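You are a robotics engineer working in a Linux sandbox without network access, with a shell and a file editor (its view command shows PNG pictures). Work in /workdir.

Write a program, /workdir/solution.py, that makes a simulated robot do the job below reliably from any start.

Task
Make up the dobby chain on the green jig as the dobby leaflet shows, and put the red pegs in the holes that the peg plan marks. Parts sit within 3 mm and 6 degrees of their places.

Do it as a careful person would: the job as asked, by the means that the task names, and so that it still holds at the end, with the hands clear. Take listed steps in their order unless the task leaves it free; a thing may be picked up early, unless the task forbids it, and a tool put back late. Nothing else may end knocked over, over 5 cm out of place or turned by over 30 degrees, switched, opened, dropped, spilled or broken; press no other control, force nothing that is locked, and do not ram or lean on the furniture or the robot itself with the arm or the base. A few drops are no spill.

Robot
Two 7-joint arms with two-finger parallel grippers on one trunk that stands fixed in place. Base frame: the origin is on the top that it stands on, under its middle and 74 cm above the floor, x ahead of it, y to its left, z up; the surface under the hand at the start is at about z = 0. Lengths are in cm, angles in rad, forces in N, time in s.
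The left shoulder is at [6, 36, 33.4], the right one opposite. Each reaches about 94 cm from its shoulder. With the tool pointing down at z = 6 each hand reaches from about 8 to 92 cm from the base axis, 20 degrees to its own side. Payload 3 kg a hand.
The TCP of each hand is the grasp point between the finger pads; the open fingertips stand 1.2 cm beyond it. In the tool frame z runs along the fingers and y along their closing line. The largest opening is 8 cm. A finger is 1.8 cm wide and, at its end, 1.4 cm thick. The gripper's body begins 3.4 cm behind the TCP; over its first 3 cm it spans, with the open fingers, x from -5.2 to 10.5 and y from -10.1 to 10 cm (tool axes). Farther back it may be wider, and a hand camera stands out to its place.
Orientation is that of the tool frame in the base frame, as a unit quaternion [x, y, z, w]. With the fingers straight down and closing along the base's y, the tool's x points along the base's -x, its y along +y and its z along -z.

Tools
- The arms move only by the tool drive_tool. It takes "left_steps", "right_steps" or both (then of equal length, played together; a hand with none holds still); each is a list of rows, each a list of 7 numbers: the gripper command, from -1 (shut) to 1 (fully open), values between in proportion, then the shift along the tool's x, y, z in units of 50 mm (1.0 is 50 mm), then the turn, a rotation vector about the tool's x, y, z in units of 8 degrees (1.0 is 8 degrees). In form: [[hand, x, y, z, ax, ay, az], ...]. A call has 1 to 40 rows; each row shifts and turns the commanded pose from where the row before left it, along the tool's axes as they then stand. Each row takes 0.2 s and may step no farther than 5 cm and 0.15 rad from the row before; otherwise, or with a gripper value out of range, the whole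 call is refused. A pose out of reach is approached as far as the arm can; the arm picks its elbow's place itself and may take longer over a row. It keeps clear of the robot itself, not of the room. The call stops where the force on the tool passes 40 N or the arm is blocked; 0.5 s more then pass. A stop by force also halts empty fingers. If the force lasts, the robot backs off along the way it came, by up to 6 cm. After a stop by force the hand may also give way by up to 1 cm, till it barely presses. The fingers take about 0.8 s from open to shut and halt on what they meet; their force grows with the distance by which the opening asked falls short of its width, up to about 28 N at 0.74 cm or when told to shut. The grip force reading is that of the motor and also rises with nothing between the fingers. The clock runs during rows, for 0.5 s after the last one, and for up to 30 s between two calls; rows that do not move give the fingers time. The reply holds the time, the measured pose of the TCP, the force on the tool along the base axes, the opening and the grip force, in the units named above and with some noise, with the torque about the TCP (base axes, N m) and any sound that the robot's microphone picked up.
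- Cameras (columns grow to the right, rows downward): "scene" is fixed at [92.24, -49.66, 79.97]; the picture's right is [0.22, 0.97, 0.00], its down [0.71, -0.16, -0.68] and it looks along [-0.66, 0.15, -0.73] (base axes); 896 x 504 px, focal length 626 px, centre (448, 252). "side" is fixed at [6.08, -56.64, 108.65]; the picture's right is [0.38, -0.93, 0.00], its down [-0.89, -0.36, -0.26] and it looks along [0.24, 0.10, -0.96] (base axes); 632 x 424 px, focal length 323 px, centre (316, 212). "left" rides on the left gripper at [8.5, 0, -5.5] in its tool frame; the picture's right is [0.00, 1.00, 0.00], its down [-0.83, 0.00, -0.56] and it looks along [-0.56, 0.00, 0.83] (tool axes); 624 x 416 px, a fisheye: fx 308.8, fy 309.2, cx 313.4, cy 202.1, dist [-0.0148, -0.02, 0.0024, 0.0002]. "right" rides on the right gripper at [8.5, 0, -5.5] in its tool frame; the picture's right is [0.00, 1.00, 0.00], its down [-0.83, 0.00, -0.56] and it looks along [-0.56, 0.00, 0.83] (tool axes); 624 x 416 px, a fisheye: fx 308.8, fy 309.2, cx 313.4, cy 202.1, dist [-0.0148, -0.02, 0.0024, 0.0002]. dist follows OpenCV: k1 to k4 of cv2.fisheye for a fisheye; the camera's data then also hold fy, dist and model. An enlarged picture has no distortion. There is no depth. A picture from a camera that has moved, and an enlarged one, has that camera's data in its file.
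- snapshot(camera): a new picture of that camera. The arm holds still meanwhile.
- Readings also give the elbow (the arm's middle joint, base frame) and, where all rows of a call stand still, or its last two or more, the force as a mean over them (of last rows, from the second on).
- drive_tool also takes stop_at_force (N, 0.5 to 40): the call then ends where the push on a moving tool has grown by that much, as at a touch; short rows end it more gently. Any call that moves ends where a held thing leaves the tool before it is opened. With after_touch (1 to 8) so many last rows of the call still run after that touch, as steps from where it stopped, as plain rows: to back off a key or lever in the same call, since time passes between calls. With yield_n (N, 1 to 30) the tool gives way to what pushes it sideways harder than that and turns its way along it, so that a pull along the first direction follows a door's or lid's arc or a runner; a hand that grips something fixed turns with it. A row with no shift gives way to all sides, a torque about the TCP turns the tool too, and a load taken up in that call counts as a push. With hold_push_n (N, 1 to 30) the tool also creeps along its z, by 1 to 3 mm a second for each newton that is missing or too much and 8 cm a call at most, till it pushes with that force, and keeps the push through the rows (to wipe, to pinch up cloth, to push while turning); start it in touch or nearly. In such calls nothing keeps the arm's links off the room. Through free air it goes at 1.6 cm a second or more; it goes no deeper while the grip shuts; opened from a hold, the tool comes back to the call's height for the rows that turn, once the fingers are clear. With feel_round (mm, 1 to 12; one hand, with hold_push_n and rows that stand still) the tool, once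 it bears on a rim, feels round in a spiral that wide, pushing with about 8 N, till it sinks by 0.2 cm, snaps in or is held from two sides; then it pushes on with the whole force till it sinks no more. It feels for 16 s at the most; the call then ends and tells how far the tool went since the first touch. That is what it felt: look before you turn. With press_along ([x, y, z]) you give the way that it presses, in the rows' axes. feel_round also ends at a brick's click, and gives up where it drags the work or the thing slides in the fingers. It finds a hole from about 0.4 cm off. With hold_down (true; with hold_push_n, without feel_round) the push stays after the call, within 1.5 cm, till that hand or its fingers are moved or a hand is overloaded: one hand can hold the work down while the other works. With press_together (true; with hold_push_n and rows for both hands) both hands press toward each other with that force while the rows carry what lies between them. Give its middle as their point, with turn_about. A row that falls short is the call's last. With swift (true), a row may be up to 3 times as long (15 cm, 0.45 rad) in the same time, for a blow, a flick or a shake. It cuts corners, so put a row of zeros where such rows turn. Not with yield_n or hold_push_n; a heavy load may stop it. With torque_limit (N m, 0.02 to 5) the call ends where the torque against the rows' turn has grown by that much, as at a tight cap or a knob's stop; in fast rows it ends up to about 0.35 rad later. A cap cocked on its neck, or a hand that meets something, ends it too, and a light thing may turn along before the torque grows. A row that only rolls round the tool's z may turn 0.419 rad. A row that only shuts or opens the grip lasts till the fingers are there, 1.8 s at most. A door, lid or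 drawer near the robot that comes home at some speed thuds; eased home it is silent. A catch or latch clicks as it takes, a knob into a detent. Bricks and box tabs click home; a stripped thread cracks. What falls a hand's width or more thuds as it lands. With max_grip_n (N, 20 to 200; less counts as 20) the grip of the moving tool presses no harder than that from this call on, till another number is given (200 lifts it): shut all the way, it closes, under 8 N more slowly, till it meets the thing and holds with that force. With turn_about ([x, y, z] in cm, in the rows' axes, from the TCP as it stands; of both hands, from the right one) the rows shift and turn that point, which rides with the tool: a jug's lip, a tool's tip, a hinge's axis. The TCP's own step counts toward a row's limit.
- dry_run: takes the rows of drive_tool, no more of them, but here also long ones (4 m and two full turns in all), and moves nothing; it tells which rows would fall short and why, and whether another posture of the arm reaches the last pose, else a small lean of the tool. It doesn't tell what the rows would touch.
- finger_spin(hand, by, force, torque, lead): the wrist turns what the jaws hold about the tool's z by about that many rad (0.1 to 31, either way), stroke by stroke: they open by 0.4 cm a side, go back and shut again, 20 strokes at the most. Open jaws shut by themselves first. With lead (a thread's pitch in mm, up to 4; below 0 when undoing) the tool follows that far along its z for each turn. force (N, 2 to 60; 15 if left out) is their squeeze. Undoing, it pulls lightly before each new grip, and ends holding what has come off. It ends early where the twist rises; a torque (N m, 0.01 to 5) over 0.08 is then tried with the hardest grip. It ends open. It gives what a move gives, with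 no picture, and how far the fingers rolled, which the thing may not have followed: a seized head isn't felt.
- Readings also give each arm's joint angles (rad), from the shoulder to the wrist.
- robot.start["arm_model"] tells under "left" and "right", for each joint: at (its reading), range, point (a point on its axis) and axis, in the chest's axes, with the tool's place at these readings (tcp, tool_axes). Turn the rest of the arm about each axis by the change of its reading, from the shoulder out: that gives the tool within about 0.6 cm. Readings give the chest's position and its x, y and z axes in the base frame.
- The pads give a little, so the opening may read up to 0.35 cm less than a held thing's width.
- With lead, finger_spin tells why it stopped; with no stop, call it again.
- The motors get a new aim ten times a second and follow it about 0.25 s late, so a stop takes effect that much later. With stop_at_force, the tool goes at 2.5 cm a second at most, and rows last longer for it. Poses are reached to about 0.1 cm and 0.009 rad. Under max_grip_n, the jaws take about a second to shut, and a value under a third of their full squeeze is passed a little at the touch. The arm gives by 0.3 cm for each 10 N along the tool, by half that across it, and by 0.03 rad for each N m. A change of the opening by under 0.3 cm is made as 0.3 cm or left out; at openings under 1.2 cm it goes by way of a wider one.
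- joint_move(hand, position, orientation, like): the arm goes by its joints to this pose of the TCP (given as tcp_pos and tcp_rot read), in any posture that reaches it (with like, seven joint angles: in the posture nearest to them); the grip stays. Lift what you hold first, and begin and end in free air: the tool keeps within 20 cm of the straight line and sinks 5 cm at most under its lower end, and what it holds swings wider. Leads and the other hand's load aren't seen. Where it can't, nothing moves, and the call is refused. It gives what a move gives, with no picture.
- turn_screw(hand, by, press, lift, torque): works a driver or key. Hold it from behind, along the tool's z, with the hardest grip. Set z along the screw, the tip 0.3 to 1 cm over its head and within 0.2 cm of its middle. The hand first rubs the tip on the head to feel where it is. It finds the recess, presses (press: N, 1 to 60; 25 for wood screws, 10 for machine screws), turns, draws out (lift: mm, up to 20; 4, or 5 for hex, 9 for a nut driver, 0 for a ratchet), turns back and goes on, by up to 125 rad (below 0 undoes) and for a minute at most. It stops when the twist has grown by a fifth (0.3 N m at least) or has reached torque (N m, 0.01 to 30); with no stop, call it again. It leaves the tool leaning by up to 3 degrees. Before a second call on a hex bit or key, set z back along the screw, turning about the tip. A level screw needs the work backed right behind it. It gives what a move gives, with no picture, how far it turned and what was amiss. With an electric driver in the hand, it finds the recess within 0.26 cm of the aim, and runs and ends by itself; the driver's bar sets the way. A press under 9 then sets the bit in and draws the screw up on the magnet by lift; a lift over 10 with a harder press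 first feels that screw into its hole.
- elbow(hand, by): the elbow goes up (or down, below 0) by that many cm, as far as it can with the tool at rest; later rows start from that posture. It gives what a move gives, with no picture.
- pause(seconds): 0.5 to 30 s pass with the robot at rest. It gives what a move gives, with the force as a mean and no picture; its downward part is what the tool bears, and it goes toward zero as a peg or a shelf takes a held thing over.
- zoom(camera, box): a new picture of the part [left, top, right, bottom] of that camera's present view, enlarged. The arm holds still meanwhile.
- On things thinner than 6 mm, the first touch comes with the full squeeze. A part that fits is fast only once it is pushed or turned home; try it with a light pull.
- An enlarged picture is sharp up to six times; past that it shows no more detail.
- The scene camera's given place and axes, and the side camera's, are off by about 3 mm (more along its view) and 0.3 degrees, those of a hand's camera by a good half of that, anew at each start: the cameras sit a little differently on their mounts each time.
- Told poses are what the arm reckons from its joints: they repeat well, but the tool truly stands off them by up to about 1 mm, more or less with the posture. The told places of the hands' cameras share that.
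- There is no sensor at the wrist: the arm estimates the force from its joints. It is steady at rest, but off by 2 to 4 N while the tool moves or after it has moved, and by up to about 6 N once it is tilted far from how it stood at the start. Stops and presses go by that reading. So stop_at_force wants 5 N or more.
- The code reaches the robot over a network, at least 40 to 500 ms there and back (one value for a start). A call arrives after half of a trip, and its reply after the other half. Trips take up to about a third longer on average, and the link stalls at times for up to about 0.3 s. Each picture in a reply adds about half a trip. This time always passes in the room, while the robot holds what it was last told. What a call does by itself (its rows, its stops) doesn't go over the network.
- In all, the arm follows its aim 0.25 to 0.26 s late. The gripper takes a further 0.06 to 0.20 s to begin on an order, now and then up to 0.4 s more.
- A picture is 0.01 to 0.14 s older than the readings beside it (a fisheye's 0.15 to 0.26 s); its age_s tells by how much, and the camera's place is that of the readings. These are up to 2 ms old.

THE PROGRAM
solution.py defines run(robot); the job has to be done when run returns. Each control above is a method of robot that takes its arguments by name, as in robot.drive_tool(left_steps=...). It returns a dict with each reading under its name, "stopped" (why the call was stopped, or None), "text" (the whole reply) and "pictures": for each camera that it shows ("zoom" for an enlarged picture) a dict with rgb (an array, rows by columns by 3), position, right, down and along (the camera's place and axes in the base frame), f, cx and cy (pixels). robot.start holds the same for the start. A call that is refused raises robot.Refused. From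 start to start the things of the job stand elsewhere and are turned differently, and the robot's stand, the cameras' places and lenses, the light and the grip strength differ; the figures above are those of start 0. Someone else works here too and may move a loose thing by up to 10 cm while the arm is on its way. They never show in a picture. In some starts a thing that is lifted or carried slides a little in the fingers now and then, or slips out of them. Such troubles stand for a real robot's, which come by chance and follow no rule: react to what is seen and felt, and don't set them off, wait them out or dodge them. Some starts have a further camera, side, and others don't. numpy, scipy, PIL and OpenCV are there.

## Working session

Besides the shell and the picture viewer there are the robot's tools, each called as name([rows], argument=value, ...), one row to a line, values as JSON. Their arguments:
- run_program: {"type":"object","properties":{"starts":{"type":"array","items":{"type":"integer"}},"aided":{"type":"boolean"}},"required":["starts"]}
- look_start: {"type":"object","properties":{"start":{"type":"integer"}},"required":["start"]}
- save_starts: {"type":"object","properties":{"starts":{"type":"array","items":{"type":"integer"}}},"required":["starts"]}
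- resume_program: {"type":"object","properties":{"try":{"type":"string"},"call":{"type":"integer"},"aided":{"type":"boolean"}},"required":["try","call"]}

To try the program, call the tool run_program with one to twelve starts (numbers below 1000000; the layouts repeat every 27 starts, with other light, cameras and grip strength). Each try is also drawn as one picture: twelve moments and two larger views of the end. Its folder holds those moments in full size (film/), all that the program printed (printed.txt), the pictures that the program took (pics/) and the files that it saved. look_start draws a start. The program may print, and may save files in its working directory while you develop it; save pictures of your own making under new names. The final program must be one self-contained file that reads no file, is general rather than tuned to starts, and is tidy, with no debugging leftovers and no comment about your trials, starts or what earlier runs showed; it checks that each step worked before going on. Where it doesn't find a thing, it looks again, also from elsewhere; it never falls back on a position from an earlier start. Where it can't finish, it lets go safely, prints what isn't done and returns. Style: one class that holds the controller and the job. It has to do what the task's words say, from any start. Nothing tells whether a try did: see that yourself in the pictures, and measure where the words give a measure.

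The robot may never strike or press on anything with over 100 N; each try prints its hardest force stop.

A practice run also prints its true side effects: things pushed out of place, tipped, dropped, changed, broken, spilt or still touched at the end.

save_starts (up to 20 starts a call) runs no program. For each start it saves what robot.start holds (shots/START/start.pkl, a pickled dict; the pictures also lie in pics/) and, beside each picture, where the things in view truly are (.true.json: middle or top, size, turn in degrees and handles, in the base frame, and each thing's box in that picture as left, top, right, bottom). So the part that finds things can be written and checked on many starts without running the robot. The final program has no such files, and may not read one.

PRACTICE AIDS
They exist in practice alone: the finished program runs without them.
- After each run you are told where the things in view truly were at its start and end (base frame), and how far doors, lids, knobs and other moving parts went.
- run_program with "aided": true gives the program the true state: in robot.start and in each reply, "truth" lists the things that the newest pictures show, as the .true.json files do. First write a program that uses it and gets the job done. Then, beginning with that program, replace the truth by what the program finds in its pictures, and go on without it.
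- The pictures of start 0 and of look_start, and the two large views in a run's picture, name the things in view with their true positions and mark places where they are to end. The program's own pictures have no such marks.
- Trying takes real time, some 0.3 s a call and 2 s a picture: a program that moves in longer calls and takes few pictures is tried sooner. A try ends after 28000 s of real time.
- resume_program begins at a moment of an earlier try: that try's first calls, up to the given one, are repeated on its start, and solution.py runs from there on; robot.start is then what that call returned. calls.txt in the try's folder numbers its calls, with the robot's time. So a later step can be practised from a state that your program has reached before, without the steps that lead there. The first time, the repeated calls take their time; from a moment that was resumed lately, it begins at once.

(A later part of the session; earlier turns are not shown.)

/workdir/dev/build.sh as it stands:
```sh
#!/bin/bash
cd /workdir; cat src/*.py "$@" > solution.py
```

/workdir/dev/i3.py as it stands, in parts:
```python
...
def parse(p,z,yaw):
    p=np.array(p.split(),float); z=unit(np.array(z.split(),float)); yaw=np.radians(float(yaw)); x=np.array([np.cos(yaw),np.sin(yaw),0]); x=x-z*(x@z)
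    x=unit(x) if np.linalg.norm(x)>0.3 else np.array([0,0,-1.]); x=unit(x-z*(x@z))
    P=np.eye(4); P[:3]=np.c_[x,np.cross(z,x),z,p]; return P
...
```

```bash
cd /workdir && cat src/80_job.py; cat dev/dbg.py
```

```text
    # ------------------------------------------------------------ handling a part

    def holds(self, hand):
        return self.load[hand] is not None and self.width(hand) > 0.5

    def must(self, hand, goal, step=2.5, **guard):
        if not self.line(hand, goal, step, **guard):
            raise RuntimeError(f"the {hand} hand was stopped on its way")

    def back_off(self, hand):
        """Leave the work along the way that the hand came."""
        while self.way_out[hand]:
            self.line(hand, self.way_out[hand].pop(0), 1.5)

    def grip(self, hand, kind, pose, width):
        """Shut the fingers on a part that is believed to be at this pose."""
        self.set_fingers(hand, 0.0)
        if abs(self.width(hand) - width) > 0.35:
            found = self.width(hand)
            self.set_fingers(hand, min(max(found, width) + 0.6, 8.0))
            raise RuntimeError(f"the {hand} hand closed on {found:.1f} cm instead of a {kind}")
        self.load[hand] = Record(kind=kind, pose=inverse(pose) @ self.tool(hand), width=width, penalty=0.0)

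    def release(self, hand, slack):
        self.set_fingers(hand, min(self.width(hand) + slack, 8.0))
        self.load[hand] = None

    def held(self, hand):
        return self.tool(hand) @ inverse(self.load[hand].pose)

    def gauge(self, hand, view=None):
        """Check that the part is still held, and measure in a picture how it sits in the fingers."""
        load = self.load[hand]
        if view is None:
            view = self.picture(hand, *(() if load.kind == "lag" else (self.held(hand)[:3, 3], 3.5)))
        if not self.holds(hand):
            raise RuntimeError(f"a {load.kind} slipped out of the {hand} hand")
        found = held_part(view, self.tool(hand), load)
        if found is not None:
            load.pose = inverse(found) @ self.tool(hand)

    def pick(self, part, stance):
        hand, kind = stance.hand, part.kind
        self.travel(hand, stance.posture)
        self.open_wide(hand)
        view = self.picture(hand, *(() if kind == "lag" else (part.pose[:3, 3], 5)))
        found = match([view], kind, part.pose, (0.4, 0.4, 0, 0, 0, 5), (0.8, 0.3, 0.15), self.obstacles(but=[part])[1:])
        if found.quality < (0.17 if kind == "link" else 0.3):
            raise RuntimeError(f"a {kind} is no longer where it was seen")
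        moved_by = found.pose @ inverse(part.pose)
        tool, over = moved_by @ stance.tool, moved_by @ stance.over
        self.set_fingers(hand, stance.opening + stance.gap)
        self.way_out[hand] = [over, stance.hover]
        self.must(hand, over)
        self.must(hand, tool, 0.4, stop_at_force=8)
        self.grip(hand, kind, tool @ stance.skew @ inverse(tool) @ found.pose, stance.grasp.width)
        self.forget(part)
        self.back_off(hand)
        self.gauge(hand)

    def nudge(self, part, stance):
        """Draw a part along with one fingertip, pressing lightly where that has come down on it."""
        hand = stance.hand
        self.setbacks.append((hand, stance.tool))
        self.travel(hand, stance.posture)
        self.open_wide(hand)
        self.way_out[hand] = [stance.over, stance.hover]
        self.must(hand, stance.over)
        self.line(hand, stance.tool, 0.2, stop_at_force=6)
        start = shift(z=-0.12 * bool(self.reading["stopped"])) @ self.tool(hand)
        self.line(hand, start)
        self.line(hand, shift(*stance.draw) @ start, 0.4, stop_at_force=12)
        self.way_out[hand][0] = shift(z=3.8) @ self.tool(hand)
        self.back_off(hand)
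        part.pose = shift(*stance.draw / 2) @ part.pose
        self.inspect(part, DRAW)

    def hand_over(self, giver, meeting):
        taker, load = OTHER[giver], self.load[giver]
        self.travel(giver, meeting.offer)
        planned = self.held(giver)
        self.gauge(giver)
        way, spin = difference(planned, self.held(giver))
        if np.linalg.norm(way) > 0.5 or np.linalg.norm(spin) > 0.2:
            return giver
        self.set_fingers(taker, meeting.grasp.width + 1.2)
        self.travel(taker, meeting.wait, alone=False)
        tool = self.held(giver) @ meeting.grasp.pose
        self.way_out[taker] = [tool @ shift(z=-STAND_OFF)]
        self.must(taker, tool @ shift(z=-3))
        self.must(taker, tool, 0.4, stop_at_force=8)
        self.grip(taker, load.kind, self.held(giver), meeting.grasp.width)
        self.way_out[taker], self.way_out[giver] = [], [self.tool(giver) @ shift(z=-STAND_OFF)]
        self.release(giver, 1.0)
        self.back_off(giver)
        self.travel(giver, PARKED, alone=False)
        self.gauge(taker)
        return taker

    def sight(self, hand, place, target):
        """Where the held part has to end, from one picture of it and of its place.

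        The target stands as it is where the picture shows too little of the holes.
        """
        kind = place.kind
        view = self.picture(hand, *(() if kind == "lag" else ((self.held(hand) + target)[:3, 3] / 2, 5.5)))
        self.gauge(hand, view)
        boxes = [b for part in self.parts if part.kind != "lag" for b in moved(part.pose, BODIES[part.kind])]
        boxes += moved(self.held(hand), BODIES[kind])
        planned, seen = [], []
        for slot, spot in place.holes:
            lag = fit([view], slot, LAG_TOP, (0.2, 0.2, 0.1, 0, 0, 0.4), (0.5, 0.2, 0.08), boxes)
            if lag.count > 20:
                if lag.quality < 0.25:
                    raise RuntimeError("a lag is not to be seen in its slot")
                planned.append(carry(slot, [spot])[0])
                seen.append(carry(lag.pose, [spot])[0])
        if seen:
            yaw = np.arcsin(np.cross(unit(planned[-1] - planned[0]), unit(seen[-1] - seen[0]))[2])
            target = shift(*np.mean(seen, 0) - np.mean(planned, 0)) @ place.pose @ turn("z", np.degrees(yaw))
        return aligned(kind, target, self.held(hand))

    def insert(self, hand, stance):
        place, load = stance.place, self.load[hand]
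        kind, depth = place.kind, SEAT_DEPTH[place.kind]
        self.travel(hand, stance.posture)
        target = self.sight(hand, place, place.pose)
        way, spin = difference(stance.tool, target @ load.pose)
        if np.linalg.norm(way) > 0.8 or np.linalg.norm(spin) > 0.2:
            return False
        self.way_out[hand] = [shift(z=3.8) @ target @ load.pose, stance.hover]
        self.must(hand, self.way_out[hand][0])
        for _ in range(3):
            self.must(hand, shift(z=depth + 0.6) @ target @ load.pose, 0.5, stop_at_force=10)
            target = self.sight(hand, place, target)
            self.line(hand, shift(z=depth + 0.2) @ target @ load.pose, 0.2, stop_at_force=8)
            self.line(hand, shift(z=-0.3) @ target @ load.pose, 0.2, stop_at_force=8)
            if self.held(hand)[2, 3] - target[2, 3] > 0.4 * depth:
                self.call("drive_tool", **{f"{hand}_steps": [[-1, 0, 0, 0, 0, 0, 0]] * 4}, hold_push_n=8, feel_round=4,
                          press_along=(-self.tool(hand)[2, :3]).tolist())
            if self.held(hand)[2, 3] - target[2, 3] < 0.4 * depth:
                break
        else:
            raise RuntimeError(f"a {kind} would not go into its place")
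        self.way_out[hand][0] = shift(z=3.8) @ self.tool(hand)
        self.release(hand, 0.4 if kind == "lag" else 0.55)
        self.back_off(hand)
        self.set_fingers(hand, 8.0)
        view = self.picture(hand, *(() if kind == "lag" else (target[:3, 3], 4)))
        found = match([view], kind, target, (0.15, 0.15, 0.15, 0, 0, 1), (0.6, 0.25, 0.12), self.obstacles()[1:])
        if found.quality < 0.25 or not sits_in(place, found.pose):
            raise RuntimeError(f"a {kind} does not sit in its place")
        self.parts.append(Record(kind=kind, pose=place.pose, place=place, certain=True))
        return True

    def rest(self, hand):
        """Lay the held part on a clear spot of the table and look how it has come to lie."""
        load = self.load[hand]
        stance = self.plan_rest(hand, load.kind, load) or self.plan_rest(hand, load.kind, load, hanging=True)
        if not stance:
            raise RuntimeError(f"no spot was found to lay a {load.kind} on")
        self.travel(hand, stance.posture)
        self.way_out[hand] = [stance.over, stance.hover]
        self.must(hand, stance.over, 1.0, stop_at_force=10)
        self.line(hand, shift(z=-0.15) @ stance.tool, 0.25, stop_at_force=6)
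        part = Record(kind=load.kind, pose=settled(load.kind, self.held(hand), self.supports()), place=None, certain=False)
        self.release(hand, 1.0)
        self.back_off(hand)
        self.parts.append(part)
        self.inspect(part, 3.0)

    def deliver(self, hand):
        """Seat the held part, by way of the other hand where its grasp won't do, or rest it for a new grasp."""
        for _ in range(5):
            load, self.known = self.load[hand], {}
            seat = self.way_on(hand, load.kind, load, "seat")
            meeting = None if seat else self.way_on(hand, load.kind, load, "pass")
            if meeting:
                hand = self.hand_over(hand, meeting)
            elif not seat:
                break
            elif self.insert(hand, seat):
                return
        self.rest(hand)

    # ------------------------------------------------------------ the job

    def clear_hands(self):
        """Come away from the work and put down whatever the hands hold."""
        for hand in HANDS:
            if self.load[hand] and not self.holds(hand):
                self.release(hand, 1.2)
            self.back_off(hand)
        for hand in HANDS:
            if self.load[hand]:
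                self.rest(hand)

    def let_go(self, hand):
        """The last resort: lower a held part as far as the hand and arm stay clear, and open."""
        start, posture = self.tool(hand), self.posture(hand)
        for tool in between(start, shift(z=-lowest(self.load[hand].kind, self.held(hand))) @ start, 30):
            posture = follow(hand, posture, tool)
            if not (clearance(tool, hand_balls(self.width(hand) + 1), self.obstacles()) > 0
                    and np.isfinite(posture).all() and self.room(hand, posture, PALM_BALLS, close=True) > 0):
                break
            self.way_out[hand] = [tool, start]
        if self.way_out[hand]:
            self.line(hand, self.way_out[hand].pop(0), 0.3, stop_at_force=6)
        self.release(hand, 1.0)

    def prepare(self):
        for hand in HANDS:
            tool = self.tool(hand)
            if tool[0, 3] > 30 and tool[2, 3] < 38 and not self.cast:
                self.line(hand, shift(-4, 0, 42 - tool[2, 3]) @ tool, 4)
        for hand in reversed(HANDS):
            if hand not in self.cast:
                self.calibrate(hand)
        self.jig = self.locate_jig()

    def move(self, part, stance, finish):
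        """Pick a part and finish with it; a grasp that comes to grief is shunned from then on."""
        self.setbacks.append((stance.hand, stance.tool))
        part.certain = False
        self.pick(part, stance)
        finish(stance.hand)
        self.setbacks.pop()

    def set_aside(self, part):
        """Move a part to a clear spot of the table; tells whether it could be taken hold of."""
        self.known = {}
        stance = self.plan_pick(part, "rest", self.obstacles(but=[part]))
        if stance:
            self.move(part, stance, self.rest)
        return stance is not None

    def dislodge(self, part):
        """Set a part aside, if need be after drawing it out or taking out a lag; tells whether that worked."""
        for _ in range(7):
            if not any(other is part for other in self.parts):
                raise RuntimeError(f"a {part.kind} got out of sight")
            if self.set_aside(part):
                return True
            boxes, hemming = self.obstacles(but=[part]), self.hemming(part)
            stance = self.cheapest(HANDS, part.kind, nudge_options(part.kind, part.pose, boxes), boxes)
            if stance:
                self.nudge(part, stance)
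            elif not (hemming and all(self.set_aside(other) for other in hemming)):
                break
        return False

    def make_chain(self):
        """Fill the open places in the leaflet's order: lags, links, pegs."""
        for part in self.loose(*KINDS):
            if part.certain and self.stranded(part):
                self.dislodge(part)
        for _ in range(2 * sum(self.missing().values()) + 2):
            if not self.missing():
                break
            kind = next(iter(self.missing()))
            if not self.loose(kind):
                raise RuntimeError(f"no loose {kind} is to be seen")
            plan = self.next_pick(kind)
            if plan:
                self.move(*plan, self.deliver)
            elif not any(self.dislodge(part) for part in self.loose(kind)):
                raise RuntimeError(f"no way was found to take hold of a {kind}")

    def missing(self):
        return {kind: len(self.open_places(kind)) for kind in KINDS if self.open_places(kind)}

    def work(self):
        """Survey and build in turns, till a survey finds the chain complete or nothing helps."""
        fewest, patience = np.inf, 0
        while patience < 6:
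            patience += 1
            try:
                self.clear_hands()
                if self.jig is None:
                    self.prepare()
                self.survey(8 if self.places and len(self.parts) < len(self.places) else 0)
                if not self.missing():
                    break
                if sum(self.missing().values()) < fewest:
                    fewest, patience = sum(self.missing().values()), 0
                self.make_chain()
            except (RuntimeError, self.robot.Refused) as trouble:
                print(f"Setback: {trouble}.")
        for last in (False, True):
            try:
                for hand in HANDS:
                    if last and self.load[hand]:
                        self.let_go(hand)
                self.clear_hands()
                for hand in (self.active, OTHER[self.active]):
                    self.travel(hand, PARKED, alone=False)
                break
            except (RuntimeError, self.robot.Refused) as trouble:
                print(f"Setback while parking: {trouble}.")
        if not self.places:
            print("Not done: the chain was not begun.")
        elif self.missing():
            print("Not done, still to be placed:", ", ".join(f"{n} {kind}(s)" for kind, n in self.missing().items()))
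        else:
            print("The chain is made up and pegged.")


def run(robot):
    DobbyChain(robot).work()


# ================================================================ development add-on
import pickle, time, traceback
np.set_printoptions(precision=2, suppress=True, linewidth=200)
DBG = Record(n=0, out=None, views=None, truth={}, me=None, shots=0, deep=0, stops=[])


def log(*a):
    print(f"[{DBG.n}]", *a, file=DBG.out, flush=True)


def brief(pose):
    return f"{pose[:3, 3]} z{pose[:3, 2]} yaw{np.degrees(np.arctan2(pose[1, 0], pose[0, 0])):.1f}"


_call = DobbyChain.call
def call(self, control, **arguments):
    DBG.n += 1
    try:
        r = _call(self, control, **arguments)
    except self.robot.Refused as e:
        log("!! refused", control, e, np.array(arguments.get("like", [])), self.posture(arguments.get("hand", "right"))); raise
    hand = arguments.get("hand") or arguments.get("camera") or ("left" if "left_steps" in arguments else "right")
    if control in ("drive_tool", "joint_move"):
        extra = {k: v for k, v in arguments.items() if k in ("stop_at_force", "feel_round")}
        log("   ", control[:5], hand, len(arguments.get(hand + "_steps", [])), extra or "", np.array(r[hand + "_tcp_pos"]), "w", r[hand + "_width"],
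            "F", np.array(r[hand + "_contact_force"]), "t", r["time"], r["stopped"] or "")
        if "short" in r["text"]:
            log("!! short", r["text"][r["text"].index("short") - 40:][:200])
        if r["stopped"] and not extra:
            DBG.stops.append((DBG.n, r["stopped"][:50]))
    if control in ("zoom", "snapshot"):
        DBG.truth = r.get("truth", [])
    return r
DobbyChain.call = call

_develop = DobbyChain.develop
def develop(self, hand, view, tool):
    view = _develop(self, hand, view, tool)
    view.n = DBG.n
    d = {k: v for k, v in vars(view).items() if k not in ("maps", "smooth", "rgb")}
    d.update(hand=hand, tool=tool, cast=self.cast[hand], truth=DBG.truth, width=self.width(hand), error=self.camera_error[hand], load=self.load[hand],
             jpg=cv2.imencode(".jpg", view.rgb[..., ::-1], [cv2.IMWRITE_JPEG_QUALITY, 96, cv2.IMWRITE_JPEG_SAMPLING_FACTOR, cv2.IMWRITE_JPEG_SAMPLING_FACTOR_444])[1])
    pickle.dump(("view", d), DBG.views); DBG.views.flush()
    return view
DobbyChain.develop = develop

NAMES = {"lag": "dobby lag", "link": "brass link", "peg": "dobby peg"}
def versus(kind, pose):
    near = [t for t in DBG.truth if t["name"] == NAMES[kind] and np.linalg.norm(np.array(t["centre"]) - pose[:3, 3]) < 2]
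    t = min(near, key=lambda t: np.linalg.norm(np.array(t["centre"]) - pose[:3, 3]), default=None)
    return "" if t is None else f"| err {pose[:3, 3] - t['centre']} tyaw {t.get('yaw')} ttilt {t.get('tilt')}"

_fit = fit
def fit(views, pose, model, freedom, reaches, boxes=(), axes=np.eye(3)):
    r = _fit(views, pose, model, freedom, reaches, boxes, axes)
    if not DBG.deep:
        name = next((k for k, m in MODELS.items() if m is model), "top" if model is LAG_TOP else "pads")
        way, spin = difference(pose, r.pose)
        log("  fit", name, f"q{r.quality:.2f} n{r.count} moved", way, np.degrees(spin), versus(name, r.pose) if name in NAMES else "")
        pickle.dump(("fit", dict(n=DBG.n, views=[getattr(v, "n", -1) for v in views], name=name, pose=pose, freedom=freedom, reaches=reaches, boxes=boxes, axes=axes, result=r.pose)), DBG.views)
    return r

def wrap(name, before=None, after=None, deep=False):
    inner = getattr(DobbyChain, name)
    def outer(self, *a, **k):
        log(name, before(self, *a) if before else "")
        t = time.process_time(); DBG.deep += deep
        try:
            r = inner(self, *a, **k)
        except RuntimeError as e:
            log("!!", name, e); raise
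        finally:
            DBG.deep -= deep
        if after:
            log(name, f"done {time.process_time() - t:.1f}s", after(self, r, *a))
        return r
    setattr(DobbyChain, name, outer)

def keep(self):
    pickle.dump(("state", dict(n=DBG.n, **{k: getattr(self, k) for k in ("jig", "tall", "low", "parts", "places", "load", "active", "cast", "camera_error")},
                               reading={k: v for k, v in self.reading.items() if k != "pictures"})), DBG.views); DBG.views.flush()
    return ""

def listing(self, *a):
    keep(self)
    return "".join(f"\n      {p.kind} {brief(p.pose)} {'SEATED' if p.place else ''}" for p in self.parts)

def plan(st):
    return f"{st.hand} w{st.grasp.width} pitch{np.degrees(np.arccos(np.clip(-st.grasp.pose[2, 2], -1, 1))):.0f} gap{st.gap:.2f} tool {brief(st.tool)}"

wrap("calibrate", lambda s, h: h, lambda s, r, h: f"{s.cast[h]} {s.camera_error[h]}")
wrap("locate_jig", None, lambda s, r: brief(r))
wrap("read_plan", None, lambda s, r, p: r.astype(int).tolist())
wrap("blind_spot_views", None, lambda s, r, *a: len(r))
wrap("survey", None, listing, deep=True)
wrap("inspect", lambda s, p, *a: f"{p.kind} {brief(p.pose)}", lambda s, r, p, *a: f"{brief(p.pose)} {'sure' if p.certain else 'UNSURE'} {'' if any(p is o for o in s.parts) else 'GONE'} {versus(p.kind, p.pose)}")
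wrap("next_pick", lambda s, k: k + keep(s), lambda s, r, k: r and brief(r[0].pose) + " " + plan(r[1]))
wrap("pick", lambda s, p, st: plan(st))
wrap("gauge", None, lambda s, r, h, *a: f"tool in part {brief(s.load[h].pose)}")
wrap("hand_over", lambda s, *a: keep(s))
wrap("insert", lambda s, h, st: f"{st.place.pose[:3, 3]} {plan(st)}" + keep(s), lambda s, r, *a: r)
wrap("sight", None, lambda s, r, h, p, t: f"target-place {(r - p.pose)[:3, 3]} held-target {(s.held(h) - r)[:3, 3]}")
wrap("rest", lambda s, h, *a: h + keep(s), lambda s, r, h, *a: "")
wrap("dislodge", lambda s, p: f"{p.kind} {brief(p.pose)}" + keep(s), lambda s, r, p: r)
wrap("set_aside", lambda s, p: f"{p.kind} {brief(p.pose)}" + keep(s), lambda s, r, p: r)
wrap("nudge", lambda s, p, st: f"{st.hand} draw {st.draw} cost {st.cost:.1f} tool {brief(st.tool)}", lambda s, r, p, st: brief(p.pose))


_route = DobbyChain.route
def route(self, hand, goal, margin):
    r = _route(self, hand, goal, margin)
    if r is None:
        log("!! no route", hand, margin, self.posture(hand), goal, self.posture(OTHER[hand])); keep(self)
    return r
DobbyChain.route = route


def run(robot):
    DBG.out, DBG.views = open("dbg.txt", "w"), open("views.pkl", "wb")
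    me = DobbyChain(robot)
    try:
        me.work()
    except Exception:
        print(traceback.format_exc()[-900:])
    print("calls", DBG.n, "time", me.reading["time"], "cpu", round(time.process_time()), "stops", DBG.stops[:3], *[f"{k}:{open('dbg.txt').read().count(k)}" for k in ("feel_round", "refused", "no route", "] hand_over", "] nudge done", "] survey done")])
    DBG.out.close(); DBG.views.close()
```

```bash
cd /workdir && dev/build.sh dev/dbg.py && python3 -c "import ast;ast.parse(open('solution.py').read())"
```

```text
(no output)
```

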